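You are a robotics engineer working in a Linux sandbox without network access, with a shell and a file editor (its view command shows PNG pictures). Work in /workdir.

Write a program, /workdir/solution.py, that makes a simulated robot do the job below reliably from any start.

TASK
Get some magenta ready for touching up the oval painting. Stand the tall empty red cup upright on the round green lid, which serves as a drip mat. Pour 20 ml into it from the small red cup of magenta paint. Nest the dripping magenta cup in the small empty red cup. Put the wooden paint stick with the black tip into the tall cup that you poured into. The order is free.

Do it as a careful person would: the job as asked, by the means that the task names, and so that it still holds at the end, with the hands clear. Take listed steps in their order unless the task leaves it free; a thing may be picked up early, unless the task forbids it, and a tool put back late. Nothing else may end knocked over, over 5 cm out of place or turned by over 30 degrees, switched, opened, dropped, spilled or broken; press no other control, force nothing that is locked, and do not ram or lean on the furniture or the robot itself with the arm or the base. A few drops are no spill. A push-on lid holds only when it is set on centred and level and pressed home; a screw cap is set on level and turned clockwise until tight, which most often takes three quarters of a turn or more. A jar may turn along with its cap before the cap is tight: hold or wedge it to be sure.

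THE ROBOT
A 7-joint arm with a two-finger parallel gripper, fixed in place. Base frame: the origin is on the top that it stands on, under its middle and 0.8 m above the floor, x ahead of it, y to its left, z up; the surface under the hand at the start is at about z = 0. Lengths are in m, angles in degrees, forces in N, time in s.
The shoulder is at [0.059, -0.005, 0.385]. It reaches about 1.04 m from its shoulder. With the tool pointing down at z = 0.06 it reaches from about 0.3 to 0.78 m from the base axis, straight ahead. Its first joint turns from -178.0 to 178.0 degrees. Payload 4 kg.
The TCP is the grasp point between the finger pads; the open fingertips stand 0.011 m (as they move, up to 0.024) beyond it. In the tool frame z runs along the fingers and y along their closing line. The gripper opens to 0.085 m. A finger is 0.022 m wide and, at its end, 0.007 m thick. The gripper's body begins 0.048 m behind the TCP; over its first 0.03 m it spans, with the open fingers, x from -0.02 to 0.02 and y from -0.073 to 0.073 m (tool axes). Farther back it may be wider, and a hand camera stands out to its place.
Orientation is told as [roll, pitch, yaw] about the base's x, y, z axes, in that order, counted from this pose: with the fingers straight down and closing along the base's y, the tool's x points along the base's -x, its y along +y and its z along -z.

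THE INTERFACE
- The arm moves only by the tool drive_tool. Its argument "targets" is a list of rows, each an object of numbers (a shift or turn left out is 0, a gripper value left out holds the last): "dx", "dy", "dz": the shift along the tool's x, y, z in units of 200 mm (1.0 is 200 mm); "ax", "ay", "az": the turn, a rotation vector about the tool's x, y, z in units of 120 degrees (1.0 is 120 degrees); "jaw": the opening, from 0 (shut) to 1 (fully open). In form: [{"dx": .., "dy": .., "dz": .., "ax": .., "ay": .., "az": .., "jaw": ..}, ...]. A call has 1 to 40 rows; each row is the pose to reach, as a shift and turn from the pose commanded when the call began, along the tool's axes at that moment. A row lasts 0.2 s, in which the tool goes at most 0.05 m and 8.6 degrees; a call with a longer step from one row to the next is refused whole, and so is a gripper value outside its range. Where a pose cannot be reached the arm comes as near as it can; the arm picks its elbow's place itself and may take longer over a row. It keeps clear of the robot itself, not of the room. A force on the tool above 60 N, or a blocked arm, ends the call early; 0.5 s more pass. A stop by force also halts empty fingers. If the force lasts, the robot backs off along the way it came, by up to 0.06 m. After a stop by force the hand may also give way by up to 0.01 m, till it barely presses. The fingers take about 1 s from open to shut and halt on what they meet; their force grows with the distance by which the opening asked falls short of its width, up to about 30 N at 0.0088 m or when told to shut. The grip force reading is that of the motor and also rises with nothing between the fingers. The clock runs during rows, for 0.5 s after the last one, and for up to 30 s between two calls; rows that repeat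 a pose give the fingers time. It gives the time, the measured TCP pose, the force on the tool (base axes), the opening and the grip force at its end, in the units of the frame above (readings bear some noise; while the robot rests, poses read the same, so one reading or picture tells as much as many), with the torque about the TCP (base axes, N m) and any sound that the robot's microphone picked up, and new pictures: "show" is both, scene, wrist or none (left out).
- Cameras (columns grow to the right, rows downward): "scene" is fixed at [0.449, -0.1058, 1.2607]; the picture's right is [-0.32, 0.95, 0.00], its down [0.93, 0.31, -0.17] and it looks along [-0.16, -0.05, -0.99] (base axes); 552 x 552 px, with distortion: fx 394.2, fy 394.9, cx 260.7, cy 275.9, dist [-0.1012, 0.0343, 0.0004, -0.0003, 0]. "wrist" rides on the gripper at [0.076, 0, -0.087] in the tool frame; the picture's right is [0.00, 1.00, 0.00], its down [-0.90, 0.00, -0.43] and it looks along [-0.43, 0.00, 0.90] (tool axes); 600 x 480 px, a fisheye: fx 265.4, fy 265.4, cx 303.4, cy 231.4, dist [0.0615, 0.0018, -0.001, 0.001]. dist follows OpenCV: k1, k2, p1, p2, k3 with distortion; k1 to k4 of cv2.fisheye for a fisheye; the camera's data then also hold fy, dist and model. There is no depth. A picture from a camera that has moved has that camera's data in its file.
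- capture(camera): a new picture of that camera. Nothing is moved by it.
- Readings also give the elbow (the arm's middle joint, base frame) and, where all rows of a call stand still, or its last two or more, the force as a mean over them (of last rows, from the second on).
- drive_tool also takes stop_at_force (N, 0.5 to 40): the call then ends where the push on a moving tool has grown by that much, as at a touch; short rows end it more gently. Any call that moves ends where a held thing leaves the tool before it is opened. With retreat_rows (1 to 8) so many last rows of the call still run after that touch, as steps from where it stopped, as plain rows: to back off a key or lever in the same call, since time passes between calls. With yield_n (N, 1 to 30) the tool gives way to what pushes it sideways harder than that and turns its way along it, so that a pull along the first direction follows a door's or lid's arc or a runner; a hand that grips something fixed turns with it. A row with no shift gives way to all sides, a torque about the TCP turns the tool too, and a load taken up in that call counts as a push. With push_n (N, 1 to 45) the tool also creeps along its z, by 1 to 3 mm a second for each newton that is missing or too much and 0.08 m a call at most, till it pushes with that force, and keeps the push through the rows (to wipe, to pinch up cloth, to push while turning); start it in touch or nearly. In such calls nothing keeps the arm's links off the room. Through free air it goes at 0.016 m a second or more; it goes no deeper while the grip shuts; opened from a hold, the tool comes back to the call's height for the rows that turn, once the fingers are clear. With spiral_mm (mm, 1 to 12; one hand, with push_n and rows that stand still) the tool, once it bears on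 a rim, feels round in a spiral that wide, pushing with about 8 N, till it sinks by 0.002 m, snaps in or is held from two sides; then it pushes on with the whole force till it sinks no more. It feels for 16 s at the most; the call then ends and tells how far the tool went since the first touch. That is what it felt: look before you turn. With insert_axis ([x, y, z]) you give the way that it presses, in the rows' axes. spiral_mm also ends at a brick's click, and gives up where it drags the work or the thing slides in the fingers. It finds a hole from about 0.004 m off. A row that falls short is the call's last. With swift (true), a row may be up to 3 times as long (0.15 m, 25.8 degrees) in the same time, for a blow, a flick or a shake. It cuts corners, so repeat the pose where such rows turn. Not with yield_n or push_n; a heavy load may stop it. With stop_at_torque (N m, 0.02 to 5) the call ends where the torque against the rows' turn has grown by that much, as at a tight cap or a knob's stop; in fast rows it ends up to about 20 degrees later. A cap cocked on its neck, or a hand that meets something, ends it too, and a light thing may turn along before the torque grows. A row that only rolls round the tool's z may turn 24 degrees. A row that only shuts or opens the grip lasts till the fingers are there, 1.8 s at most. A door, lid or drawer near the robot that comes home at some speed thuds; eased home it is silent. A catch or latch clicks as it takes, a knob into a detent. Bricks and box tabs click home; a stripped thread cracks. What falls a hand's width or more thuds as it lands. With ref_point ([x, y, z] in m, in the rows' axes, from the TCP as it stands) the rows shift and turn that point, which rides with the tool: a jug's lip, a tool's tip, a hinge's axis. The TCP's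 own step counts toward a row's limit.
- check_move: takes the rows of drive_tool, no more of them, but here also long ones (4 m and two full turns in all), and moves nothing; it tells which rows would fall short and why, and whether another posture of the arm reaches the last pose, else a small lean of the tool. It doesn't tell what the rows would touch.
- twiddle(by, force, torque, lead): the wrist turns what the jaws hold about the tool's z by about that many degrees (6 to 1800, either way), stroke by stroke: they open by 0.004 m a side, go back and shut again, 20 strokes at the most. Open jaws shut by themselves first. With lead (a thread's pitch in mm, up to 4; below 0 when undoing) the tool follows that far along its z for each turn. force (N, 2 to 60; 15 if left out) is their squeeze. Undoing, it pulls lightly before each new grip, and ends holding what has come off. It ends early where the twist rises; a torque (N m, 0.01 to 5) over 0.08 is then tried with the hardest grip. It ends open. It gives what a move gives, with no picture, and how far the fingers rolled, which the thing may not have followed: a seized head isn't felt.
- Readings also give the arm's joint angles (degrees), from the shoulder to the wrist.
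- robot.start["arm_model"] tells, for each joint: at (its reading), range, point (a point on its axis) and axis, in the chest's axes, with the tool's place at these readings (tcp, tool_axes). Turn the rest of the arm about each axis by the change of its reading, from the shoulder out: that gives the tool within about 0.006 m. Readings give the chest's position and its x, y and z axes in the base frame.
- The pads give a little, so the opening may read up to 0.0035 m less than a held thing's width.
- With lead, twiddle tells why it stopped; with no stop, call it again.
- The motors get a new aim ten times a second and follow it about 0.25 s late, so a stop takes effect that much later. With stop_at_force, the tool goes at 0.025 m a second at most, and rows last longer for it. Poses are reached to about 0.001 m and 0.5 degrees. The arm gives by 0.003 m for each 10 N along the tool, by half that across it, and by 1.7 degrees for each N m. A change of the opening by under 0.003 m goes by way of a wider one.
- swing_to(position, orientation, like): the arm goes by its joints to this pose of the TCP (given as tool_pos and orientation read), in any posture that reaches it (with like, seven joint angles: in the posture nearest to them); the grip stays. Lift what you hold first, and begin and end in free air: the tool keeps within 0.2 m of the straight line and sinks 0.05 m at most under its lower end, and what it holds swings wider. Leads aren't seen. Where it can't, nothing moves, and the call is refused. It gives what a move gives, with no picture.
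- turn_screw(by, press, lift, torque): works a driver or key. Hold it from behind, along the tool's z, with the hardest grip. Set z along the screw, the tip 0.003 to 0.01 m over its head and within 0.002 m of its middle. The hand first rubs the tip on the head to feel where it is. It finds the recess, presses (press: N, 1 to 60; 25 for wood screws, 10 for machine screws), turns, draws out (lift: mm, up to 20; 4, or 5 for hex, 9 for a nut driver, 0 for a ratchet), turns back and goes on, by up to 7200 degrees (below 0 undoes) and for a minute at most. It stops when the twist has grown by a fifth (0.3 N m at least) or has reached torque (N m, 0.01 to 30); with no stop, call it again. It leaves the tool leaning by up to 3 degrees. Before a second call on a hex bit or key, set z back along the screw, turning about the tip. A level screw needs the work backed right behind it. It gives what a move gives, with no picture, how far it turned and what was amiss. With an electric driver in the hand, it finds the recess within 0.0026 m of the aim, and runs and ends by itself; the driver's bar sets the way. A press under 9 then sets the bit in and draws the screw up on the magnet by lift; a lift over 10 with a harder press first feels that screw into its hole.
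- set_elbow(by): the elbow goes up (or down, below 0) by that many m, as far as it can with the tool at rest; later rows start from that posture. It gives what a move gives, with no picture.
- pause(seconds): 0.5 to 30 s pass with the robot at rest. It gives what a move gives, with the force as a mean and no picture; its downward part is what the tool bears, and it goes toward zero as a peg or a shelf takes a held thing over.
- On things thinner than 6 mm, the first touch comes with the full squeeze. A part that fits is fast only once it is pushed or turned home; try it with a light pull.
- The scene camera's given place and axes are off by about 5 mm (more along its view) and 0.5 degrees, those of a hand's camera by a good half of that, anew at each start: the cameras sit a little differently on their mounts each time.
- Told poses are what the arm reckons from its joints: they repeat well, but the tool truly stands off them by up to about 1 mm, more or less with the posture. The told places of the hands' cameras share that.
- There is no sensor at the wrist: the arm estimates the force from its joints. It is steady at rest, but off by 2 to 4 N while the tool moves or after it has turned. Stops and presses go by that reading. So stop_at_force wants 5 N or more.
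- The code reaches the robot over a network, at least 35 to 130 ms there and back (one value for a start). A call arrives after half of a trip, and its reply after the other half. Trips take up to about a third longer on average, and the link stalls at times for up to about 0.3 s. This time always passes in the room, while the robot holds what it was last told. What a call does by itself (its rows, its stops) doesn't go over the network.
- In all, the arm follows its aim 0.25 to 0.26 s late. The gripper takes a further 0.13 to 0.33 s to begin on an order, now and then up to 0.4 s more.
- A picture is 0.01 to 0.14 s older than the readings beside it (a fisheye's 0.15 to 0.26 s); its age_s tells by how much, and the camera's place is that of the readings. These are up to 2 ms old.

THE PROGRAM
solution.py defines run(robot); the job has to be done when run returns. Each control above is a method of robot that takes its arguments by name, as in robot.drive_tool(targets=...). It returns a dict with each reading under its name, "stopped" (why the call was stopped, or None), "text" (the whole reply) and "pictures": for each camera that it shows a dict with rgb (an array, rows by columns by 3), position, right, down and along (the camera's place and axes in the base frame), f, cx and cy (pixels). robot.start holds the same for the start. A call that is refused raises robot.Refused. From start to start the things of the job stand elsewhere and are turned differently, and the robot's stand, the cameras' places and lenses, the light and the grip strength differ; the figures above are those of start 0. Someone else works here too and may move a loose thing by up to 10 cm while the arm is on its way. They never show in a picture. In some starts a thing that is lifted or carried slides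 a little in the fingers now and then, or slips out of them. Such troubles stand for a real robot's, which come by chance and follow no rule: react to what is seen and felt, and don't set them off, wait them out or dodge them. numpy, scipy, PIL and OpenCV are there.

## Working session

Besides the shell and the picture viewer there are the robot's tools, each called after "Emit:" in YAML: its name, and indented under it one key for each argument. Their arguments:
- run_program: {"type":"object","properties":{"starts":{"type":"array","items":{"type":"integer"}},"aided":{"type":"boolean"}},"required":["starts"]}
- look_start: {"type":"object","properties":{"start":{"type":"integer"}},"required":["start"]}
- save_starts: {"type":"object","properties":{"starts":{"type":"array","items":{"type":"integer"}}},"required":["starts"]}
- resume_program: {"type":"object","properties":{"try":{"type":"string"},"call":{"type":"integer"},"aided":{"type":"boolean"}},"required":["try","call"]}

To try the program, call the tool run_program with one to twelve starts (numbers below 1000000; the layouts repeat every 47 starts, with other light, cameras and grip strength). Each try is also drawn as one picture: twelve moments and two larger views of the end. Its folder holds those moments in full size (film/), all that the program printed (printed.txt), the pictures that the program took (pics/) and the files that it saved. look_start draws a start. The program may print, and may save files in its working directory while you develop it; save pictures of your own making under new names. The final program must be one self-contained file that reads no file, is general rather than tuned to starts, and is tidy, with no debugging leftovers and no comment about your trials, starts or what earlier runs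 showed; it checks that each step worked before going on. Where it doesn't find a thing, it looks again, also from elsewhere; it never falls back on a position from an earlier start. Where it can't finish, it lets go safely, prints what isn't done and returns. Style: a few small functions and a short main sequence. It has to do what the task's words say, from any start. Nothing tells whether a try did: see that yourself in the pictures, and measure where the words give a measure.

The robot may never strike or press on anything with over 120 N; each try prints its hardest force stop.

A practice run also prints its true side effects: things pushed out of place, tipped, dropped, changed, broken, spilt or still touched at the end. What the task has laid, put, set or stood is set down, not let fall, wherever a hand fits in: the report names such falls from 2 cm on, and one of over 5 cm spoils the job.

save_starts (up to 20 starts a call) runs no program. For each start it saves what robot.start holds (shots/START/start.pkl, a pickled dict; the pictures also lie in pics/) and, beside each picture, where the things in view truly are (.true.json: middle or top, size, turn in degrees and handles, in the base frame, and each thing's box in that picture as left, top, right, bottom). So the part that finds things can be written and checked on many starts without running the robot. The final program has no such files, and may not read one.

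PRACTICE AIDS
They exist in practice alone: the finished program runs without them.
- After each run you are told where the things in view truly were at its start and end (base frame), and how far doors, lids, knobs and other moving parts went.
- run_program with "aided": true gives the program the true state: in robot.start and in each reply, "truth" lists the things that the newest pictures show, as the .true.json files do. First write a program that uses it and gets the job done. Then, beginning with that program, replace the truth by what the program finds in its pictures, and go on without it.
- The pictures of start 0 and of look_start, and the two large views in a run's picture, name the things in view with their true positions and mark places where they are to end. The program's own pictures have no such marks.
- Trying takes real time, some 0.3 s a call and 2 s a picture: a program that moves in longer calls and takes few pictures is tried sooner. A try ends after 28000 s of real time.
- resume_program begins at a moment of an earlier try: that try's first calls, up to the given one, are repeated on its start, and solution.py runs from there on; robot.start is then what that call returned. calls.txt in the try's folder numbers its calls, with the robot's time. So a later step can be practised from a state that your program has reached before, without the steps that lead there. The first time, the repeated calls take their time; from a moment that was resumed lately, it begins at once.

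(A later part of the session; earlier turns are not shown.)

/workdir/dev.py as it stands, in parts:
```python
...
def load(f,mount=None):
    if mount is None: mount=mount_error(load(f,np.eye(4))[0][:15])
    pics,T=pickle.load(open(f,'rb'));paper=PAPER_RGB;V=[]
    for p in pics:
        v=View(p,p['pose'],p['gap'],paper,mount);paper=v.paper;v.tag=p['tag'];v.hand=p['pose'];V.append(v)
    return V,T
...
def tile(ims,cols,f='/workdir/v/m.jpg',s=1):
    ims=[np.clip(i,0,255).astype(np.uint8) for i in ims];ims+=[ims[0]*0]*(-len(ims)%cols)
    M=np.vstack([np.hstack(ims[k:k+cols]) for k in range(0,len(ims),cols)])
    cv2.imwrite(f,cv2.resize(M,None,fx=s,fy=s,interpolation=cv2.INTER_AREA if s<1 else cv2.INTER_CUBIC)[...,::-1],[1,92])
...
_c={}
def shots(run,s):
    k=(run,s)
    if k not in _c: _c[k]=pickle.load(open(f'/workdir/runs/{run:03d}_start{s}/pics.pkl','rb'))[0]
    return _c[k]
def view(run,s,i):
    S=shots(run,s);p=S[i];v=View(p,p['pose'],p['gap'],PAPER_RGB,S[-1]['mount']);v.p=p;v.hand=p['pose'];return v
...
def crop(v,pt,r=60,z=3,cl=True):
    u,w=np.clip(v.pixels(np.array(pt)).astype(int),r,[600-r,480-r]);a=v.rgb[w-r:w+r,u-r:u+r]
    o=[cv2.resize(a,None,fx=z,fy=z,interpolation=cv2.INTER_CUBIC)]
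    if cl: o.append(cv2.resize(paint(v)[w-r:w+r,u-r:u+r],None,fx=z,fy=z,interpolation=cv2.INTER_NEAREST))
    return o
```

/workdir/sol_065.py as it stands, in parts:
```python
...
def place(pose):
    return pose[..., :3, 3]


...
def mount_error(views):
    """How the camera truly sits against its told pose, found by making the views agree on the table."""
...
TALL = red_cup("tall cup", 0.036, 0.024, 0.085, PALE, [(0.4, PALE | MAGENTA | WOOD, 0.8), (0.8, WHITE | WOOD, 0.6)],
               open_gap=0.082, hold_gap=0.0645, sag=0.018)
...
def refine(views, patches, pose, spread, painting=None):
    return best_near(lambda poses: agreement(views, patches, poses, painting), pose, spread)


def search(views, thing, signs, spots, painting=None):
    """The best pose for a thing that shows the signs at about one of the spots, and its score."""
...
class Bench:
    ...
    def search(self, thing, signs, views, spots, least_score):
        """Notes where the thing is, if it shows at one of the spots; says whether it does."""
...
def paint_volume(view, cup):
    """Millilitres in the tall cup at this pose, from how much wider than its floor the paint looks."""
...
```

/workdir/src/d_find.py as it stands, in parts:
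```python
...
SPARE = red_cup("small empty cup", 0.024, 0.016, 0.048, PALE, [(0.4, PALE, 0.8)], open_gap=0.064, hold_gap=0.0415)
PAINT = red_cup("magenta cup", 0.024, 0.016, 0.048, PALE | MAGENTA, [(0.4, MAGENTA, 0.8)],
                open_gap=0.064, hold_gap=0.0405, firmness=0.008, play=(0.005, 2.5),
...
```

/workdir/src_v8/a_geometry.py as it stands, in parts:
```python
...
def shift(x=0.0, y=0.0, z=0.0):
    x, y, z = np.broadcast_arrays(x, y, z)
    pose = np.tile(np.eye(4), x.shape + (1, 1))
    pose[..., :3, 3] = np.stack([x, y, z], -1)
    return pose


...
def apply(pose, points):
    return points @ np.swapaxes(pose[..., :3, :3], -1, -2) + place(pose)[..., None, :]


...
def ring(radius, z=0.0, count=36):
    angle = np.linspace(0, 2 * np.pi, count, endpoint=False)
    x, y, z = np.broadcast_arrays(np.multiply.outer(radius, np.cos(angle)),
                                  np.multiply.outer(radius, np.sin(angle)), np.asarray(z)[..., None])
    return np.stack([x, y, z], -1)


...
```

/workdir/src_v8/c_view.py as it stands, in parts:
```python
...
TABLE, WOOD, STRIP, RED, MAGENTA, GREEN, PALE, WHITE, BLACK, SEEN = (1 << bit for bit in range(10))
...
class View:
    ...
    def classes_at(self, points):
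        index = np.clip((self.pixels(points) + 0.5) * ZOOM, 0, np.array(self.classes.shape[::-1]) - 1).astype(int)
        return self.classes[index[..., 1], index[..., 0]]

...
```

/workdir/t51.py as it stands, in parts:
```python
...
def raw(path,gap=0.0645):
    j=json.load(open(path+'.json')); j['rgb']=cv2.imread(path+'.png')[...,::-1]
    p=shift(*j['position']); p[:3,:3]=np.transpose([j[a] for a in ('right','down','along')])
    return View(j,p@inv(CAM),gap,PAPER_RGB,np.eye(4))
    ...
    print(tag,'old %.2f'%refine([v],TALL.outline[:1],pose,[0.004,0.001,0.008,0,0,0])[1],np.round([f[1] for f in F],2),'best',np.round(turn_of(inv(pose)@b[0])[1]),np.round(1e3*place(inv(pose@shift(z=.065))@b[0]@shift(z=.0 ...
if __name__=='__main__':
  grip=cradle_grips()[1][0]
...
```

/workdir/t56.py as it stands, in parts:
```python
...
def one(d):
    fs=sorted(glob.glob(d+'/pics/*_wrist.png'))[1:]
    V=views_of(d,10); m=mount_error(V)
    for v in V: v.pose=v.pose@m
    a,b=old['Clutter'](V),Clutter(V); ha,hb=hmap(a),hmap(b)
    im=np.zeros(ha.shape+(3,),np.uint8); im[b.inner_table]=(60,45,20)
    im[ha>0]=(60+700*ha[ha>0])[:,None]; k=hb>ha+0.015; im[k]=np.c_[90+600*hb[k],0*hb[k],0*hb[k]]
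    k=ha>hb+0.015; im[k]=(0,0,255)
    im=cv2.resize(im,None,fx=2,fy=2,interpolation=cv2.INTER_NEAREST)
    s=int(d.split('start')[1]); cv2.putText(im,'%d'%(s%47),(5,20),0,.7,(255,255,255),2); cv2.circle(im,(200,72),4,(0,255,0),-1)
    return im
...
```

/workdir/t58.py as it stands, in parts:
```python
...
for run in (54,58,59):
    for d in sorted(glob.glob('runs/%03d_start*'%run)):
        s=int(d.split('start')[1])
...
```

Emit:
run_program:
  starts: [599,564,553,555,574,577,554,556,557,558,559,560]

```text
start 599: the program ran to its end; ended at 349 s after 181 calls; force stops 0; side effects: none; picture: runs/065_start599/film.png
truly, at the start (base frame, m): mixing cup middle [0.465, -0.803, 0.043], turned -56.0 degrees; tub lid middle [0.144, -0.269, 0.005], turned 148.0 degrees; cup of magenta paint middle [0.413, -0.35, 0.024], turned -29.0 degrees; spare paint cup middle [0.072, -0.38, 0.024], turned 132.0 degrees; paint stick middle [-0.014, -0.588, 0.001], turned 21.0 degrees; cup of black paint middle [0.185, -0.495, 0.043], turned -90.0 degrees; cup of purple paint middle [0.295, -0.48, 0.024], turned -159.0 degrees; cup of yellow paint middle [0.385, -0.475, 0.024], turned -160.0 degrees; oval painting middle [0.272, -0.118, 0.063], turned -105.0 degrees
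truly, at the end (base frame, m): mixing cup middle [0.127, -0.281, 0.053], turned 14.0 degrees; tub lid middle [0.127, -0.278, 0.005], turned 148.0 degrees; cup of magenta paint middle [0.071, -0.379, 0.052], turned -122.0 degrees; spare paint cup middle [0.071, -0.378, 0.024], turned 132.0 degrees; paint stick middle [0.146, -0.282, 0.078], turned 85.0 degrees; cup of black paint middle [0.185, -0.495, 0.043], turned -90.0 degrees; cup of purple paint middle [0.295, -0.48, 0.024], turned -159.0 degrees; cup of yellow paint middle [0.385, -0.475, 0.024], turned -160.0 degrees; kitchen scale middle [0.24, -0.67, 0.009], turned -90.0 degrees; kitchen scale tare button middle [0.154, -0.725, 0.019], slid to -0.0 (shut 0.0, open 0.002)
truly, parts that move: blower switch slides from 0 (shut) to 9 (open) mm: 0 at the start, 0 to 0 on the way, 0 at the end; spinner knob turns from 0 (shut) to 90 (open) degrees: 0 at the start, 0 to 0 on the way, 0 at the end; kitchen scale tare button slides from 0 (shut) to 2 (open) mm: -0 at the start, -0 to -0 on the way, -0 at the end; small spray bottle trigger turns from 0 (shut) to 20 (open) degrees: -0 at the start, -0 to -0 on the way, -0 at the end; medium pump slides from 0 (shut) to 13 (open) mm: -0 at the start, -0 to -0 on the way, -0 at the end; dial turns from 0 (shut) to 355 (open) degrees: 0 at the start, 0 to 0 on the way, 0 at the end

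start 564: the program ran to its end; ended at 300 s after 160 calls; force stops 0; side effects: none; picture: runs/065_start564/film.png
truly, at the start (base frame, m): mixing cup middle [0.023, -0.502, 0.043], turned -131.0 degrees; tub lid middle [0.727, 0.05, 0.005], turned -38.0 degrees; cup of magenta paint middle [0.465, -0.162, 0.024], turned -16.0 degrees; spare paint cup middle [0.305, -0.07, 0.024], turned 144.0 degrees; paint stick middle [0.457, -0.056, 0.001], turned 56.0 degrees; medium pump middle [-0.01, -0.6, 0.196], slid to -0.0 (shut 0.0, open 0.013); small spray bottle trigger middle [-0.05, -0.299, 0.18], turned to -0.0 degrees (shut 0.0, open 20.0); small spray bottle middle [-0.05, -0.33, 0.112], turned -90.0 degrees; kitchen roll middle [0.15, -0.685, 0.115], turned 180.0 degrees; medium jug middle [-0.01, -0.62, 0.082], turned 180.0 degrees; cup of yellow paint middle [0.325, -0.385, 0.024], turned 110.0 degrees; sponge middle [0.31, -0.524, 0.016]; kitchen scale middle [0.13, -0.24, 0.009], turned 180.0 degrees; cup of purple paint middle [0.32, -0.295, 0.024], turned 111.0 degrees; stick pot middle [0.31, -0.65, 0.049], turned 180.0 degrees; dial middle [-0.04, -0.18, 0.048], turned to 0.0 degrees (shut 0.0, open 355.0)
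truly, at the end (base frame, m): mixing cup middle [0.726, 0.048, 0.053], turned 38.0 degrees; tub lid middle [0.727, 0.05, 0.005], turned -38.0 degrees; paint stick middle [0.743, 0.041, 0.078], turned 66.0 degrees; oval painting middle [0.682, -0.273, 0.063], turned 165.0 degrees; cup of black paint middle [0.305, -0.185, 0.043], turned 180.0 degrees; cup of purple paint middle [0.32, -0.295, 0.024], turned 111.0 degrees
truly, parts that move: medium pump slides from 0 (shut) to 13 (open) mm: -0 at the start, -0 to -0 on the way, -0 at the end; small spray bottle trigger turns from 0 (shut) to 20 (open) degrees: -0 at the start, -0 to -0 on the way, -0 at the end; dial turns from 0 (shut) to 355 (open) degrees: 0 at the start, 0 to 0 on the way, 0 at the end; kitchen scale tare button slides from 0 (shut) to 2 (open) mm: -0 at the start, -0 to -0 on the way, -0 at the end

start 553: the program ran to its end; ended at 313 s after 158 calls; force stops 0; side effects: none; picture: runs/065_start553/film.png
truly, at the start (base frame, m): mixing cup middle [-0.003, -0.445, 0.043], turned -55.0 degrees; tub lid middle [0.689, -0.041, 0.005], turned 114.0 degrees; cup of magenta paint middle [0.507, -0.163, 0.024], turned 134.0 degrees; spare paint cup middle [0.379, -0.209, 0.024], turned -96.0 degrees; paint stick middle [0.419, -0.014, 0.001], turned -18.0 degrees; medium pump middle [-0.01, -0.6, 0.196], slid to -0.0 (shut 0.0, open 0.013); small spray bottle trigger middle [-0.05, -0.299, 0.18], turned to -0.0 degrees (shut 0.0, open 20.0); small spray bottle middle [-0.05, -0.33, 0.112], turned -90.0 degrees; medium jug middle [-0.01, -0.62, 0.082], turned 180.0 degrees; kitchen roll middle [0.15, -0.685, 0.115], turned 180.0 degrees; kitchen scale middle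 [0.13, -0.24, 0.009], turned 180.0 degrees; sponge middle [0.31, -0.524, 0.016]; dial middle [-0.04, -0.18, 0.048], turned to 0.0 degrees (shut 0.0, open 355.0); cup of yellow paint middle [0.325, -0.385, 0.024], turned 110.0 degrees
truly, at the end (base frame, m): mixing cup middle [0.686, -0.041, 0.053], turned 94.0 degrees; tub lid middle [0.689, -0.041, 0.005], turned 114.0 degrees; cup of magenta paint middle [0.379, -0.21, 0.051], turned -168.0 degrees; spare paint cup middle [0.379, -0.21, 0.024], turned -96.0 degrees; paint stick middle [0.685, -0.059, 0.078], turned -2.0 degrees; oval painting middle [0.682, -0.273, 0.063], turned 165.0 degrees; cup of black paint middle [0.305, -0.185, 0.043], turned 180.0 degrees; cup of purple paint middle [0.32, -0.295, 0.024], turned 111.0 degrees; yoghurt pot middle [0.583, -0.473, 0.03], turned -37.0 degrees; cup of yellow paint middle [0.325, -0.385, 0.024], turned 110.0 degrees
truly, parts that move: medium pump slides from 0 (shut) to 13 (open) mm: -0 at the start, -0 to -0 on the way, -0 at the end; small spray bottle trigger turns from 0 (shut) to 20 (open) degrees: -0 at the start, -0 to -0 on the way, -0 at the end; dial turns from 0 (shut) to 355 (open) degrees: 0 at the start, 0 to 0 on the way, 0 at the end; kitchen scale tare button slides from 0 (shut) to 2 (open) mm: -0 at the start, -0 to -0 on the way, -0 at the end

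start 555: the program ran to its end; ended at 353 s after 174 calls; force stops 0; side effects: none; picture: runs/065_start555/film.png
truly, at the start (base frame, m): mixing cup middle [0.977, -0.307, 0.043], turned 34.0 degrees; tub lid middle [0.25, -0.218, 0.005], turned -12.0 degrees; cup of magenta paint middle [0.547, -0.136, 0.024], turned 37.0 degrees; spare paint cup middle [0.441, -0.144, 0.024], turned 45.0 degrees; paint stick middle [0.342, -0.372, 0.001], turned 23.0 degrees; cup of black paint middle [0.552, -0.29, 0.043], turned -45.0 degrees; cup of purple paint middle [0.619, -0.202, 0.024], turned -114.0 degrees; cup of yellow paint middle [0.679, -0.134, 0.024], turned -115.0 degrees; kitchen scale middle [0.714, -0.375, 0.009], turned -45.0 degrees
truly, at the end (base frame, m): mixing cup middle [0.251, -0.221, 0.053], turned 84.0 degrees; tub lid middle [0.25, -0.218, 0.005], turned -12.0 degrees; cup of magenta paint middle [0.448, -0.161, 0.053], turned 48.0 degrees; spare paint cup middle [0.449, -0.161, 0.024], turned 45.0 degrees; paint stick middle [0.268, -0.215, 0.078], turned 113.0 degrees
truly, parts that move: blower switch slides from 0 (shut) to 9 (open) mm: 0 at the start, 0 to 0 on the way, 0 at the end; spinner platter turns from 0 (shut) to 360 (open) degrees: 0 at the start, 0 to 0 on the way, 0 at the end; kitchen scale tare button slides from 0 (shut) to 2 (open) mm: -0 at the start, -0 to -0 on the way, -0 at the end; medium pump slides from 0 (shut) to 13 (open) mm: -0 at the start, -0 to -0 on the way, -0 at the end; small spray bottle trigger turns from 0 (shut) to 20 (open) degrees: -0 at the start, -0 to -0 on the way, -0 at the end; dial turns from 0 (shut) to 355 (open) degrees: 0 at the start, 0 to 0 on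 the way, 0 at the end

start 574: the program ran to its end; ended at 404 s after 183 calls; force stops 0; side effects: none; picture: runs/065_start574/film.png
truly, at the start (base frame, m): mixing cup middle [0.492, 0.034, 0.043], turned -124.0 degrees; tub lid middle [-0.017, 0.751, 0.005], turned -58.0 degrees; cup of magenta paint middle [0.216, 0.458, 0.024], turned -16.0 degrees; spare paint cup middle [0.164, 0.533, 0.024], turned 127.0 degrees; paint stick middle [0.092, 0.434, 0.001], turned -52.0 degrees; cup of black paint middle [0.185, 0.305, 0.043], turned -90.0 degrees; cup of purple paint middle [0.295, 0.32, 0.024], turned -159.0 degrees; oval painting middle [0.273, 0.682, 0.063], turned -105.0 degrees; cup of yellow paint middle [0.385, 0.325, 0.024], turned -160.0 degrees
truly, at the end (base frame, m): mixing cup middle [-0.013, 0.748, 0.053], turned 47.0 degrees; tub lid middle [-0.017, 0.751, 0.005], turned -58.0 degrees; cup of magenta paint middle [0.143, 0.522, 0.053], turned -88.0 degrees; spare paint cup middle [0.143, 0.522, 0.024], turned 128.0 degrees; paint stick middle [0.003, 0.758, 0.078], turned 122.0 degrees; oval painting middle [0.273, 0.682, 0.063], turned -105.0 degrees; cup of black paint middle [0.185, 0.305, 0.043], turned -90.0 degrees; yoghurt pot middle [0.472, 0.583, 0.03], turned 53.0 degrees; cup of purple paint middle [0.295, 0.32, 0.024], turned -159.0 degrees
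truly, parts that move: medium pump slides from 0 (shut) to 13 (open) mm: -0 at the start, -0 to -0 on the way, -0 at the end; small spray bottle trigger turns from 0 (shut) to 20 (open) degrees: -0 at the start, -0 to -0 on the way, -0 at the end; dial turns from 0 (shut) to 355 (open) degrees: 0 at the start, 0 to 0 on the way, 0 at the end; kitchen scale tare button slides from 0 (shut) to 2 (open) mm: -0 at the start, -0 to -0 on the way, -0 at the end

start 577: the program ran to its end; ended at 309 s after 160 calls; force stops 0; side effects: none; picture: runs/065_start577/film.png
truly, at the start (base frame, m): mixing cup middle [0.022, -0.495, 0.043], turned -150.0 degrees; tub lid middle [0.732, 0.076, 0.005], turned 68.0 degrees; cup of magenta paint middle [0.474, -0.273, 0.024], turned -19.0 degrees; spare paint cup middle [0.454, -0.374, 0.024], turned -82.0 degrees; paint stick middle [0.432, -0.096, 0.001], turned 88.0 degrees; oval painting middle [0.682, -0.273, 0.063], turned 165.0 degrees; cup of black paint middle [0.305, -0.185, 0.043], turned 180.0 degrees
truly, at the end (base frame, m): mixing cup middle [0.73, 0.074, 0.053], turned 31.0 degrees; tub lid middle [0.732, 0.076, 0.005], turned 68.0 degrees; cup of magenta paint middle [0.455, -0.375, 0.052], turned -31.0 degrees; spare paint cup middle [0.455, -0.375, 0.024], turned -82.0 degrees; paint stick middle [0.743, 0.088, 0.078], turned 136.0 degrees; oval painting middle [0.682, -0.273, 0.063], turned 165.0 degrees; cup of black paint middle [0.305, -0.185, 0.043], turned 180.0 degrees
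truly, parts that move: medium pump slides from 0 (shut) to 13 (open) mm: -0 at the start, -0 to -0 on the way, -0 at the end; dial turns from 0 (shut) to 355 (open) degrees: 0 at the start, 0 to 0 on the way, 0 at the end; kitchen scale tare button slides from 0 (shut) to 2 (open) mm: -0 at the start, -0 to -0 on the way, -0 at the end; small spray bottle trigger turns from 0 (shut) to 20 (open) degrees: -0 at the start, -0 to -0 on the way, -0 at the end

start 554: the program ran to its end; ended at 366 s after 181 calls; force stops 0; side effects: none; picture: runs/065_start554/film.png
truly, at the start (base frame, m): mixing cup middle [0.896, -0.323, 0.043], turned 120.0 degrees; tub lid middle [0.354, -0.143, 0.005], turned 41.0 degrees; cup of magenta paint middle [0.702, 0.028, 0.024], turned 112.0 degrees; spare paint cup middle [0.532, -0.109, 0.024], turned -103.0 degrees; paint stick middle [0.26, -0.409, 0.001], turned 17.0 degrees; cup of black paint middle [0.552, -0.29, 0.043], turned -45.0 degrees
truly, at the end (base frame, m): mixing cup middle [0.339, -0.174, 0.053], turned -180.0 degrees; tub lid middle [0.342, -0.174, 0.005], turned 41.0 degrees; cup of magenta paint middle [0.532, -0.109, 0.053], turned 159.0 degrees; spare paint cup middle [0.532, -0.109, 0.024], turned -102.0 degrees; paint stick middle [0.355, -0.164, 0.078], turned 120.0 degrees
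truly, parts that move: blower switch slides from 0 (shut) to 9 (open) mm: 0 at the start, 0 to 0 on the way, 0 at the end; spinner platter turns from 0 (shut) to 360 (open) degrees: 0 at the start, 0 to 0 on the way, 0 at the end; medium pump slides from 0 (shut) to 13 (open) mm: -0 at the start, -0 to -0 on the way, -0 at the end; small spray bottle trigger turns from 0 (shut) to 20 (open) degrees: -0 at the start, -0 to -0 on the way, -0 at the end; kitchen scale tare button slides from 0 (shut) to 2 (open) mm: -0 at the start, -0 to -0 on the way, -0 at the end; dial turns from 0 (shut) to 355 (open) degrees: 0 at the start, 0 to 0 on the way, 0 at the end

start 556: the program ran to its end; ended at 380 s after 208 calls; force stops 0; side effects: none; picture: runs/065_start556/film.png
truly, at the start (base frame, m): mixing cup middle [0.864, -0.232, 0.043], turned -59.0 degrees; tub lid middle [0.3, -0.283, 0.005], turned -66.0 degrees; cup of magenta paint middle [0.563, -0.148, 0.024], turned 128.0 degrees; spare paint cup middle [0.47, -0.122, 0.024], turned 154.0 degrees; paint stick middle [0.423, -0.519, 0.001], turned -177.0 degrees; cup of black paint middle [0.552, -0.29, 0.043], turned -45.0 degrees
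truly, at the end (base frame, m): mixing cup middle [0.301, -0.282, 0.053], turned 171.0 degrees; tub lid middle [0.3, -0.283, 0.005], turned -66.0 degrees; cup of magenta paint middle [0.483, -0.138, 0.052], turned 111.0 degrees; spare paint cup middle [0.483, -0.138, 0.024], turned 154.0 degrees; paint stick middle [0.286, -0.293, 0.078], turned -53.0 degrees; yoghurt pot middle [0.308, -0.014, 0.03], turned -145.0 degrees; oval painting middle [0.347, 0.039, 0.063], turned -60.0 degrees
truly, parts that move: blower switch slides from 0 (shut) to 9 (open) mm: 0 at the start, 0 to 0 on the way, 0 at the end; spinner platter turns from 0 (shut) to 360 (open) degrees: 0 at the start, 0 to 0 on the way, 0 at the end; kitchen scale tare button slides from 0 (shut) to 2 (open) mm: -0 at the start, -0 to -0 on the way, -0 at the end; medium pump slides from 0 (shut) to 13 (open) mm: -0 at the start, -0 to -0 on the way, -0 at the end; small spray bottle trigger turns from 0 (shut) to 20 (open) degrees: -0 at the start, -0 to -0 on the way, -0 at the end; dial turns from 0 (shut) to 355 (open) degrees: 0 at the start, 0 to 0 on the way, 0 at the end; spinner knob turns from 0 (shut) to 90 (open) degrees: 0 at the start, 0 to 0 on the way, 0 at the end

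start 557: the program ran to its end; ended at 384 s after 189 calls; force stops 0; side effects: none; picture: runs/065_start557/film.png
truly, at the start (base frame, m): mixing cup middle [0.931, -0.164, 0.043], turned 172.0 degrees; tub lid middle [0.258, -0.248, 0.005], turned 39.0 degrees; cup of magenta paint middle [0.765, 0.013, 0.024], turned 124.0 degrees; spare paint cup middle [0.448, -0.343, 0.024], turned -75.0 degrees; paint stick middle [0.588, -0.573, 0.001], turned -4.0 degrees; yoghurt pot middle [0.562, 0.203, 0.03], turned 161.0 degrees; oval painting middle [0.382, 0.003, 0.063], turned -60.0 degrees; jar lid middle [0.618, 0.382, 0.092], turned -23.0 degrees; yoghurt pot middle [0.594, 0.074, 0.03], turned 98.0 degrees; jar lid middle [0.545, 0.423, 0.092], turned -41.0 degrees; jar lid middle [0.707, 0.283, 0.092], turned -53.0 degrees; jar of black paint middle [0.618, 0.382, 0.048], turned -23.0 degrees; jar of purple paint middle [0.545, 0.423, 0.048], turned -41.0 degrees; varnish jar middle [0.707, 0.283, 0.048], turned -53.0 degrees; blow pipe middle [0.278, 0.373, 0.01], turned -41.0 degrees; jar lid middle [0.459, 0.546, 0.092], turned -56.0 degrees
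truly, at the end (base frame, m): mixing cup middle [0.26, -0.249, 0.053], turned 62.0 degrees; tub lid middle [0.258, -0.248, 0.005], turned 39.0 degrees; cup of magenta paint middle [0.446, -0.344, 0.052], turned 176.0 degrees; spare paint cup middle [0.446, -0.344, 0.024], turned -76.0 degrees; paint stick middle [0.279, -0.245, 0.078], turned 102.0 degrees
truly, parts that move: blower switch slides from 0 (shut) to 9 (open) mm: 0 at the start, 0 to 0 on the way, 0 at the end; spinner platter turns from 0 (shut) to 360 (open) degrees: 0 at the start, 0 to 0 on the way, 0 at the end; spinner knob turns from 0 (shut) to 90 (open) degrees: 0 at the start, 0 to 0 on the way, 0 at the end; medium pump slides from 0 (shut) to 13 (open) mm: -0 at the start, -0 to -0 on the way, -0 at the end; small spray bottle trigger turns from 0 (shut) to 20 (open) degrees: -0 at the start, -0 to -0 on the way, -0 at the end; kitchen scale tare button slides from 0 (shut) to 2 (open) mm: -0 at the start, -0 to -0 on the way, -0 at the end; dial turns from 0 (shut) to 355 (open) degrees: 0 at the start, 0 to 0 on the way, 0 at the end

start 558: the program ran to its end; ended at 464 s after 241 calls; force stops 0; side effects: none; picture: runs/065_start558/film.png
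truly, at the start (base frame, m): mixing cup middle [0.864, -0.333, 0.043], turned 86.0 degrees; tub lid middle [0.084, -0.21, 0.005], turned -30.0 degrees; cup of magenta paint middle [0.648, -0.104, 0.024], turned -167.0 degrees; spare paint cup middle [0.299, -0.416, 0.024], turned -76.0 degrees; paint stick middle [0.55, -0.66, 0.001], turned 29.0 degrees; oval painting middle [0.347, -0.032, 0.063], turned -60.0 degrees; yoghurt pot middle [0.526, 0.168, 0.03], turned 161.0 degrees; yoghurt pot middle [0.558, 0.039, 0.03], turned 98.0 degrees; jar lid middle [0.672, 0.248, 0.092], turned -53.0 degrees; jar lid middle [0.583, 0.346, 0.092], turned -23.0 degrees
truly, at the end (base frame, m): mixing cup middle [0.086, -0.212, 0.053], turned 144.0 degrees; tub lid middle [0.084, -0.21, 0.005], turned -30.0 degrees; cup of magenta paint middle [0.297, -0.416, 0.053], turned 143.0 degrees; spare paint cup middle [0.297, -0.416, 0.024], turned -75.0 degrees; paint stick middle [0.104, -0.211, 0.078], turned 93.0 degrees
truly, parts that move: blower switch slides from 0 (shut) to 9 (open) mm: 0 at the start, 0 to 0 on the way, 0 at the end; spinner platter turns from 0 (shut) to 360 (open) degrees: 0 at the start, 0 to 0 on the way, 0 at the end; spinner knob turns from 0 (shut) to 90 (open) degrees: 0 at the start, 0 to 0 on the way, 0 at the end; medium pump slides from 0 (shut) to 13 (open) mm: -0 at the start, -0 to -0 on the way, -0 at the end; small spray bottle trigger turns from 0 (shut) to 20 (open) degrees: -0 at the start, -0 to -0 on the way, -0 at the end; kitchen scale tare button slides from 0 (shut) to 2 (open) mm: -0 at the start, -0 to -0 on the way, -0 at the end; dial turns from 0 (shut) to 355 (open) degrees: 0 at the start, 0 to 0 on the way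, 0 at the end
stand_tall_cup: the tall cup is no longer where it was
add_stick: the fingertips found nothing to touch

start 559: the program ran to its end; ended at 330 s after 161 calls; force stops 0; side effects: none; picture: runs/065_start559/film.png
truly, at the start (base frame, m): mixing cup middle [0.904, -0.312, 0.043], turned -10.0 degrees; tub lid middle [0.206, -0.247, 0.005], turned -168.0 degrees; cup of magenta paint middle [0.564, -0.148, 0.024], turned -14.0 degrees; spare paint cup middle [0.414, -0.43, 0.024], turned -58.0 degrees; paint stick middle [0.294, -0.534, 0.001], turned -138.0 degrees
truly, at the end (base frame, m): mixing cup middle [0.202, -0.249, 0.053], turned 20.0 degrees; tub lid middle [0.206, -0.247, 0.005], turned -168.0 degrees; cup of magenta paint middle [0.415, -0.432, 0.052], turned -10.0 degrees; spare paint cup middle [0.415, -0.432, 0.024], turned -57.0 degrees; paint stick middle [0.184, -0.252, 0.078], turned -82.0 degrees
truly, parts that move: blower switch slides from 0 (shut) to 9 (open) mm: 0 at the start, 0 to 0 on the way, 0 at the end; spinner platter turns from 0 (shut) to 360 (open) degrees: 0 at the start, 0 to 0 on the way, 0 at the end; spinner knob turns from 0 (shut) to 90 (open) degrees: 0 at the start, 0 to 0 on the way, 0 at the end; medium pump slides from 0 (shut) to 13 (open) mm: -0 at the start, -0 to -0 on the way, -0 at the end; small spray bottle trigger turns from 0 (shut) to 20 (open) degrees: -0 at the start, -0 to -0 on the way, -0 at the end; kitchen scale tare button slides from 0 (shut) to 2 (open) mm: -0 at the start, -0 to -0 on the way, -0 at the end; dial turns from 0 (shut) to 355 (open) degrees: 0 at the start, 0 to 0 on the way, 0 at the end

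start 560: the program ran to its end; ended at 333 s after 163 calls; force stops 0; side effects: none; picture: runs/065_start560/film.png
truly, at the start (base frame, m): mixing cup middle [0.849, -0.216, 0.043], turned 130.0 degrees; tub lid middle [0.297, -0.259, 0.005], turned 14.0 degrees; cup of magenta paint middle [0.486, -0.237, 0.024], turned 66.0 degrees; spare paint cup middle [0.366, -0.17, 0.024], turned 61.0 degrees; paint stick middle [0.436, -0.46, 0.001], turned -94.0 degrees; oval painting middle [0.347, 0.039, 0.063], turned -60.0 degrees; yoghurt pot middle [0.558, 0.11, 0.03], turned 98.0 degrees; cup of yellow paint middle [0.679, -0.134, 0.024], turned -115.0 degrees; cup of purple paint middle [0.619, -0.201, 0.024], turned -114.0 degrees; cup of black paint middle [0.552, -0.29, 0.043], turned -45.0 degrees; sponge middle [0.787, -0.046, 0.016]; yoghurt pot middle [0.526, 0.239, 0.03], turned 161.0 degrees
truly, at the end (base frame, m): mixing cup middle [0.298, -0.261, 0.053], turned 19.0 degrees; tub lid middle [0.297, -0.259, 0.005], turned 14.0 degrees; cup of magenta paint middle [0.367, -0.169, 0.051], turned 172.0 degrees; spare paint cup middle [0.367, -0.169, 0.024], turned 60.0 degrees; paint stick middle [0.313, -0.25, 0.078], turned 129.0 degrees
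truly, parts that move: blower switch slides from 0 (shut) to 9 (open) mm: 0 at the start, 0 to 0 on the way, 0 at the end; spinner platter turns from 0 (shut) to 360 (open) degrees: 0 at the start, 0 to 0 on the way, 0 at the end; medium pump slides from 0 (shut) to 13 (open) mm: -0 at the start, -0 to -0 on the way, -0 at the end; small spray bottle trigger turns from 0 (shut) to 20 (open) degrees: -0 at the start, -0 to -0 on the way, -0 at the end; kitchen scale tare button slides from 0 (shut) to 2 (open) mm: -0 at the start, -0 to -0 on the way, -0 at the end; dial turns from 0 (shut) to 355 (open) degrees: 0 at the start, 0 to 0 on the way, 0 at the end
```

View /workdir/runs/065_start564/film.png

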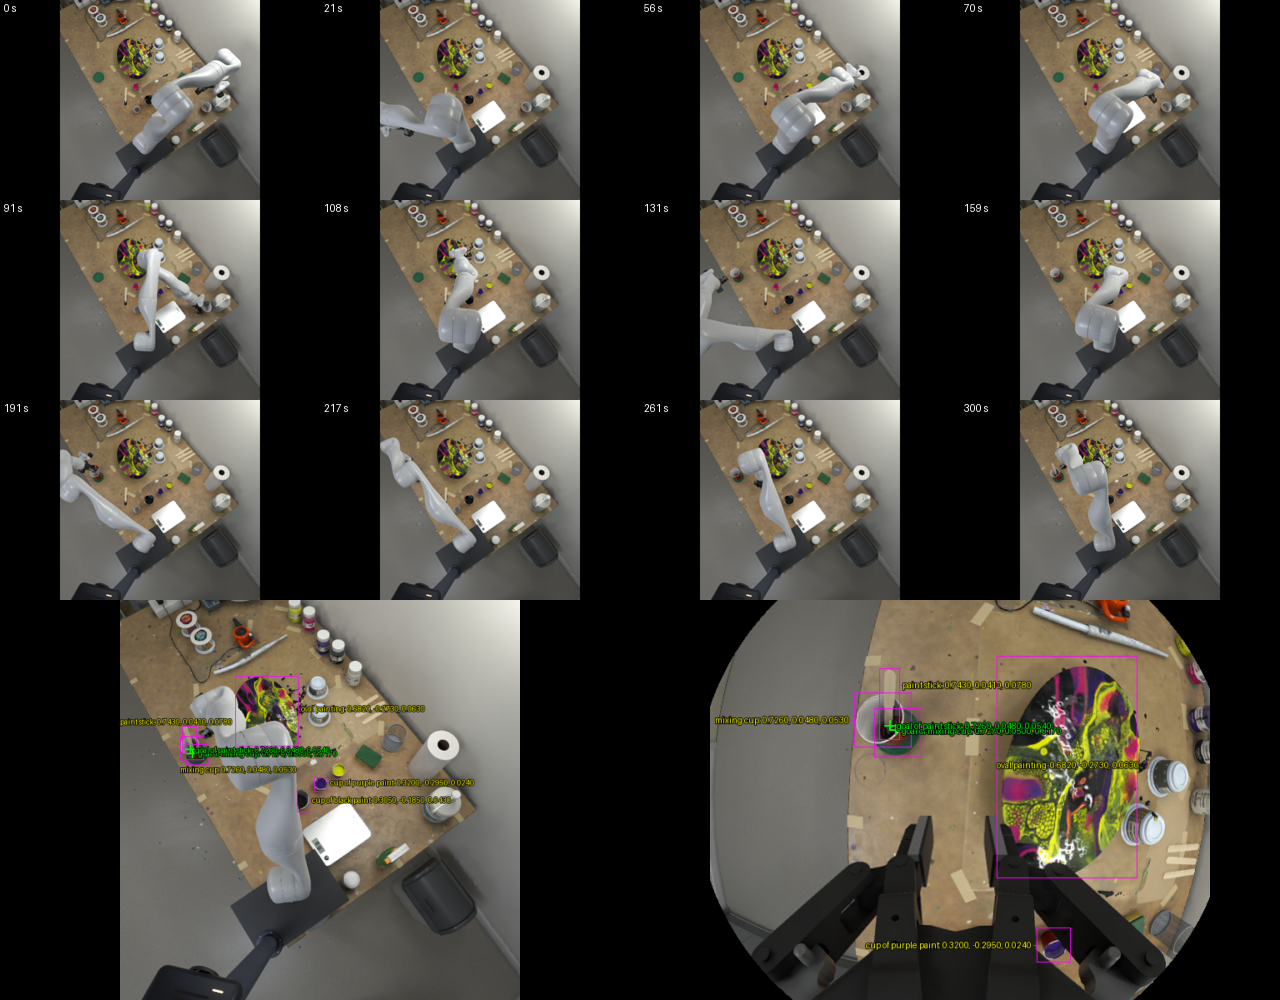

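```bash
cd /workdir && cat > t59.py <<'EOF'
from t51 import *
from multiprocessing import Pool
import re
def one(d):
    fs=sorted(glob.glob(d+'/pics/*_wrist.png'))[1:]
    V=[raw(f[:-4],0.085) for f in fs[:10]]; m=mount_error(V)
    end=[raw(f[:-4],0.085) for f in fs[-2:]]
    for v in end: v.pose=v.pose@m
    c=(place(end[0].hand)+place(end[1].hand))/2
    spots=np.mgrid[-0.3:0.3:0.006,-0.3:0.3:0.006,0:1].reshape(3,-1).T+[c[0],c[1],0.01]
    cup,s=search(end,TALL,TALL.signs,spots)
    out=[];best=None
    for f in fs[15:]:
        j=json.load(open(f[:-4]+'.json')); p=np.array(j['position'])
        if norm((p-place(cup))[:2])<0.09 and p[2]<0.36:
            v=raw(f[:-4],0.041); v.pose=v.pose@m
            pose,sc=refine([v],TALL.outline,cup,[0.003,0.003,0,0,0,0])
            try: ml=paint_volume(v,pose)
            except Exception: ml=-1
            if ml>0 and sc>.45:
                out.append('%s:%.1f'%(f[-13:-10],ml))
                if best is None: best=crop(v,place(pose)+[0,0,.06],80,2,False)[0]; cv2.putText(best,d[-3:]+' %.1f'%ml,(5,25),0,.8,(0,0,0),2)
    return d[-3:],out,best
if __name__=='__main__':
    R=Pool(2).map(one,sorted(glob.glob('runs/%s_start*'%sys.argv[1])))
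    for r in R: print(r[:2])
    tile([r[2] for r in R if r[2] is not None],6)
EOF
time python3 t59.py 065
```

```text
('553', ['135:20.8'])
('554', ['159:18.2'])
('555', ['151:19.7'])
('556', ['189:20.9'])
('557', ['137:18.9'])
('558', [])
('559', ['139:20.3'])
('560', [])
('564', ['138:20.8'])
('574', [])
('577', [])
('599', ['161:17.5'])
real	0m51.357s
user	1m21.700s
sys	0m15.350s
```

View /workdir/v/m.jpg

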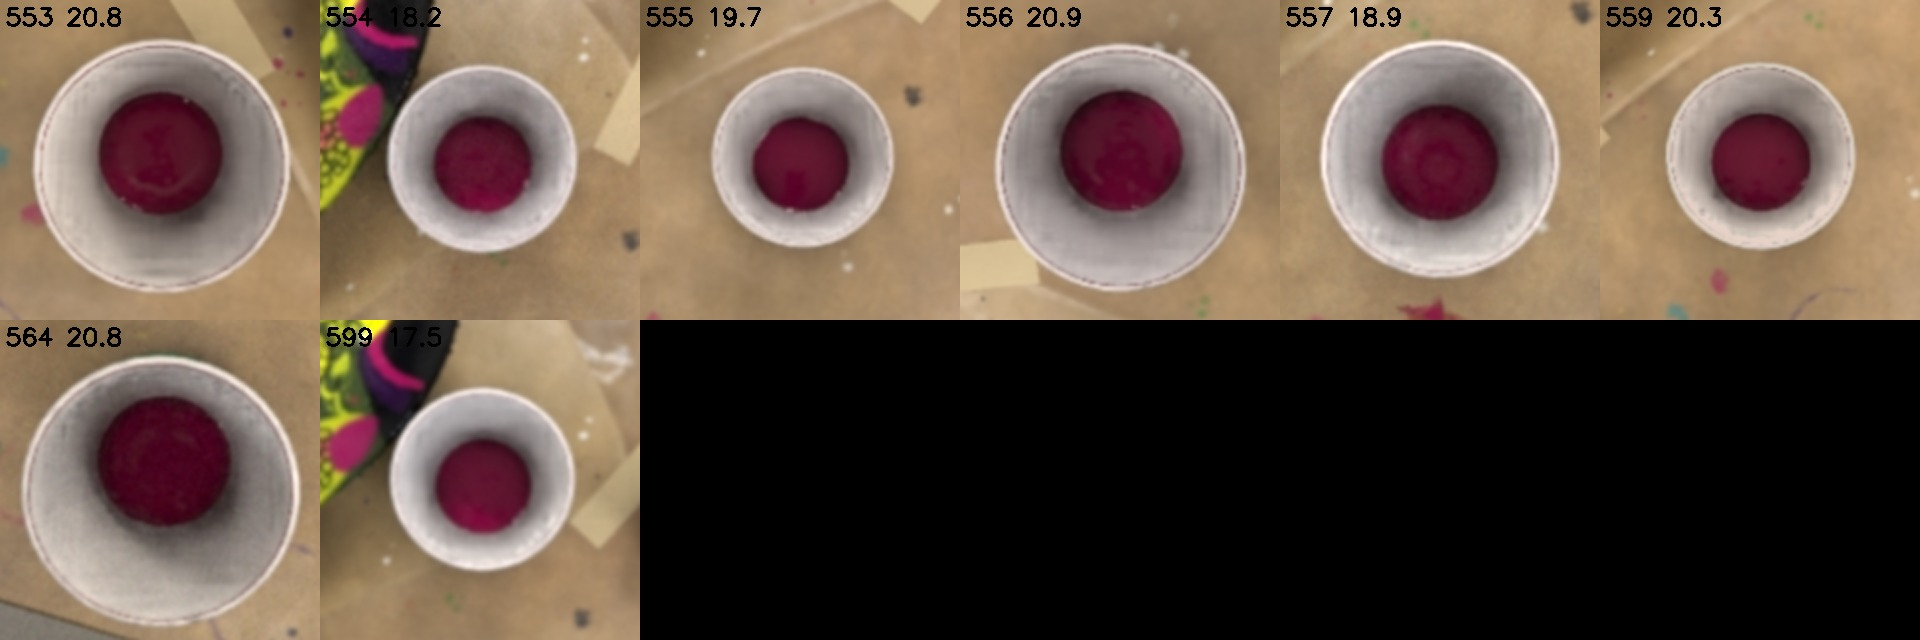

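```bash
cd /workdir && cat > t60.py <<'EOF'
from t51 import *
from multiprocessing import Pool
def one(a):
    d,xy=a
    fs=sorted(glob.glob(d+'/pics/*_wrist.png'))[1:]
    V=[raw(f[:-4],0.085) for f in fs[:10]]; m=mount_error(V)
    cup=shift(*xy,0.01); out=[];best=None
    for f in fs[15:]:
        j=json.load(open(f[:-4]+'.json')); p=np.array(j['position'])
        if norm((p-place(cup))[:2])<0.13 and p[2]<0.40:
            v=raw(f[:-4],0.041); v.pose=v.pose@m
            pose,sc=refine([v],TALL.outline,cup,[0.003,0.003,0,0,0,0])
            try: ml=paint_volume(v,pose)
            except Exception: ml=-1
            if ml>0 and sc>.45:
                out.append('%s:%.1f(%.0fmm off)'%(f[-13:-10],ml,1e3*norm((p-place(cup))[:2])))
                if best is None: best=crop(v,place(pose)+[0,0,.06],80,2,False)[0]; cv2.putText(best,d[-3:]+' %.1f'%ml,(5,25),0,.8,(0,0,0),2)
    return d[-3:],out,best
if __name__=='__main__':
    R=Pool(2).map(one,[('runs/065_start%d'%s,xy) for s,xy in {558:(.086,-.212),560:(.298,-.261),574:(-.013,.748),577:(.73,.074)}.items()])
    for r in R: print(r[:2])
    ims=[r[2] for r in R if r[2] is not None]
    P=np.array([0.305,-0.07,0.05]); n=[]
    for f in sorted(glob.glob('runs/065_start564/pics/*_wrist.png'))[-12:]:
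        v=raw(f[:-4],0.064)
        if v.classes_at(P)&SEEN:
            c=crop(v,P,80,2,False)[0]; cv2.putText(c,'564 '+f[-13:-10],(5,25),0,.8,(0,0,0),2); n.append(c)
    tile(ims+n[-6:],5)
EOF
python3 t60.py
```

```text
('558', ['169:23.2(101mm off)', '264:20.2(55mm off)'])
('560', ['138:17.4(16mm off)', '182:17.2(102mm off)'])
('574', ['147:4.2(91mm off)', '158:23.5(91mm off)', '204:15.0(103mm off)'])
('577', ['137:19.7(12mm off)', '178:20.0(85mm off)'])
```

View /workdir/v/m.jpg

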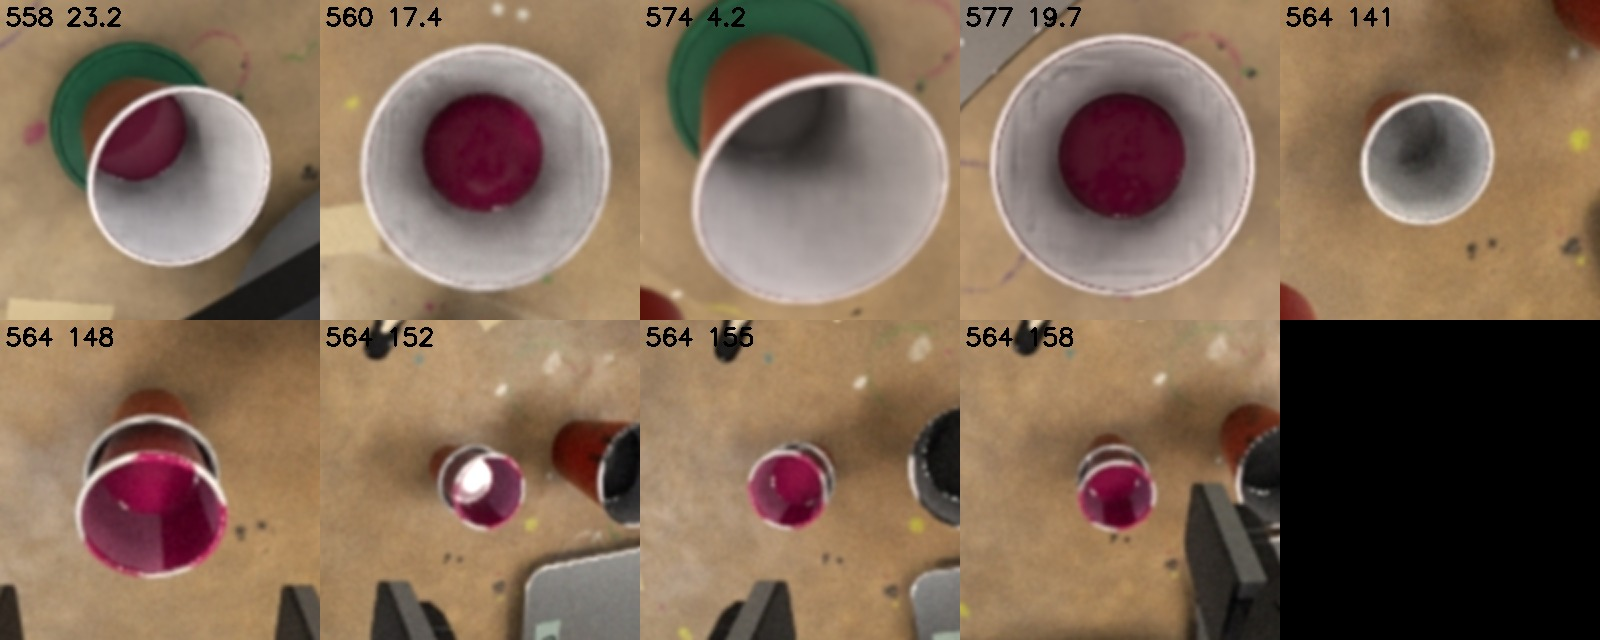

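```bash
cd /workdir && cat > t61.py <<'EOF'
from dev import *
import dev
from multiprocessing import Pool
def one(d):
    run,s=int(d[5:8]),int(d.split('start')[1]); out=[]
    try: S=shots(run,s)
    except Exception: return []
    tipped=[i for i,p in enumerate(S) if p['held']=='magenta cup' and p['truth'].get('cup of magenta paint',{}).get('tilt',0)>45]
    if not tipped: return []
    for i in range(tipped[-1]+1,len(S)):
        p=S[i]; t=p['truth'].get('mixing cup'); st=p['truth'].get('paint stick')
        if not t or t['centre'][2]<0.05: continue
        if st and norm(np.subtract(st['centre'],t['centre'])[:2])<0.04 and p['held']!='paint stick': continue
        off=norm(np.subtract(p['position'],t['centre'])[:2]); h=p['position'][2]-0.01
        if off>0.13 or h>0.4: continue
        v=view(run,s,i); cup,sc=refine([v],TALL.outline,shift(*t['centre'][:2],0.01),[0.003,0.003,0,0,0,0])
        if sc<.45 or (v.classes_at(apply(cup,ring(0.03,0.085)))&SEEN>0).mean()<.9: continue
        try: ml=paint_volume(v,cup)
        except Exception as e: ml=-1
        out.append((run,s,i,i==tipped[-1]+1,off,h,ml,p['held']))
    dev._c.clear(); return out
if __name__=='__main__':
    R=Pool(2).map(one,[d for r in (49,50,53,54,58,59) for d in sorted(glob.glob('runs/%03d_start*'%r))])
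    pickle.dump(R,open('vol.pkl','wb'))
    A=[r for x in R for r in x]
    for lo,hi in ((0,.1),(.1,.2),(.2,.3),(.3,.4),(.4,.6)):
        x=[r[6] for r in A if lo<=r[4]/r[5]<hi]; print(lo,hi,len(x),np.round(sorted(x),1))
    print('program views',[(r[1],round(r[4]/r[5],2),round(r[6],1)) for r in A if r[3] and r[4]>0.04])
EOF
time python3 t61.py
```

```text
0 0.1 49 [17.5 17.5 17.6 17.6 17.7 18.  18.  18.2 18.2 18.3 18.4 18.6 18.7 18.7 18.7 18.9 19.  19.  19.1 19.1 19.2 19.3 19.4 19.4 19.4 19.5 19.5 19.5 19.5 19.6 19.6 19.7 19.7 19.9 20.  20.  20.1 20.2 20.2
 20.3 20.4 20.4 20.6 20.9 21.2 21.3 21.6 22.2 23.1]
0.1 0.2 17 [14.8 15.6 16.2 17.2 17.3 18.6 18.7 18.9 19.2 19.3 19.3 19.4 19.4 19.5 19.6 20.3 22.2]
0.2 0.3 18 [12.5 12.7 13.9 13.9 14.6 15.5 16.9 17.3 17.3 17.5 18.3 18.4 19.2 19.6 19.6 19.8 19.9 20.6]
0.3 0.4 54 [ 8.9 13.  15.8 16.1 16.3 16.6 16.9 17.2 17.3 17.4 18.  18.3 18.3 18.4 18.9 19.  19.  19.1 19.2 19.2 19.3 19.5 19.6 19.7 20.  20.1 20.3 20.5 20.5 20.6 20.7 20.7 20.8 20.9 21.1 21.1 21.1 21.7 21.8
 21.9 21.9 21.9 22.1 22.2 22.2 22.6 22.7 23.  23.4 24.1 24.7 25.1 25.4 68.3]
0.4 0.6 5 [21.3 24.2 29.  41.4 43.5]
program views [(41, np.float64(0.44), np.float64(21.3)), (21, np.float64(0.37), np.float64(20.3)), (45, np.float64(0.36), np.float64(22.2)), (92, np.float64(0.31), np.float64(20.6)), (538, np.float64(0.38), np.float64(20.0))]
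real	0m36.488s
user	0m39.391s
sys	0m27.344s
```

```bash
cd /workdir && sed -n 170,241p runs/065_start558/calls.txt | awk '{printf "%s %s %s | ", $1,$2,$4} NR%6==0{print ""}'; python3 - <<'EOF'
import json,glob,numpy as np
for f in sorted(glob.glob('/workdir/runs/065_start558/pics/*_wrist.json'))[-17:]:
    j=json.load(open(f)); print(f[-14:-11],j['position'],np.round(j['along'],2))
EOF
```

```text
170 339.9 drive_tool | 171 342.9 drive_tool | 172 344.1 drive_tool | 173 348.6 drive_tool | 174 353.2 drive_tool | 175 355.6 drive_tool | 
176 357.6 drive_tool | 177 359.1 pause | 178 359.2 check_move | 179 362.2 drive_tool | 180 362.3 capture | 181 362.4 check_move | 
182 364.8 drive_tool | 183 364.8 capture | 184 364.9 check_move | 185 366.9 drive_tool | 186 367.0 capture | 187 369.7 drive_tool | 
188 371.3 pause | 189 371.7 check_move | 190 374.1 drive_tool | 191 374.2 capture | 192 375.9 drive_tool | 193 376.0 capture | 
194 378.9 drive_tool | 195 382.1 drive_tool | 196 384.5 drive_tool | 197 387.0 drive_tool | 198 388.8 drive_tool | 199 390.4 pause | 
200 393.4 swing_to | 201 393.5 check_move | 202 395.7 drive_tool | 203 395.7 capture | 204 395.8 check_move | 205 398.2 drive_tool | 
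206 398.3 capture | 207 398.4 check_move | 208 400.4 drive_tool | 209 400.4 capture | 210 403.5 drive_tool | 211 405.1 pause | 
212 405.5 check_move | 213 407.7 drive_tool | 214 407.7 capture | 215 409.4 drive_tool | 216 409.4 capture | 217 412.2 drive_tool | 
218 415.2 drive_tool | 219 416.4 drive_tool | 220 417.6 drive_tool | 221 419.1 pause | 222 419.2 capture | 223 422.0 drive_tool | 
224 422.1 capture | 225 426.0 check_move | 226 430.8 drive_tool | 227 435.6 drive_tool | 228 435.7 capture | 229 442.0 drive_tool | 
230 446.4 drive_tool | 231 447.6 drive_tool | 232 449.2 pause | 233 451.5 drive_tool | 234 451.6 check_move | 235 451.7 check_move | 
236 457.3 drive_tool | 237 457.4 capture | 238 457.5 check_move | 239 459.7 drive_tool | 240 459.8 capture | 241 463.9 swing_to | 
198 [0.5465, -0.6517, 0.2018] [ 0.04 -0.07 -1.  ]
200 [0.553, -0.6644, 0.1751] [ 0.04 -0.07 -1.  ]
213 [0.5285, -0.4097, 0.4012] [ 0.01 -0.02 -1.  ]
216 [0.3391, -0.5577, 0.4012] [ 0.01 -0.01 -1.  ]
219 [0.4776, -0.5404, 0.4009] [ 0.   -0.01 -1.  ]
224 [0.5507, -0.655, 0.1994] [-0.05  0.08 -1.  ]
226 [0.5555, -0.6668, 0.1707] [-0.05  0.08 -1.  ]
237 [0.5464, -0.4395, 0.4022] [ 0.05 -0.06 -1.  ]
240 [0.3546, -0.5835, 0.4035] [ 0.05 -0.07 -1.  ]
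244 [0.4936, -0.5671, 0.4025] [ 0.05 -0.07 -1.  ]
249 [0.5503, -0.6558, 0.199] [-0.05  0.08 -1.  ]
251 [0.5554, -0.6659, 0.1709] [-0.04  0.08 -1.  ]
257 [0.5616, -0.676, 0.1328] [-0.04  0.08 -1.  ]
260 [0.5611, -0.6769, 0.2059] [-0.05  0.08 -1.  ]
264 [0.0308, -0.2097, 0.3829] [-0.01 -0.   -1.  ]
274 [-0.0767, -0.1959, 0.3823] [-0.04  0.35 -0.94]
277 [0.094, -0.2747, 0.382] [-0.04  0.34 -0.94]
```

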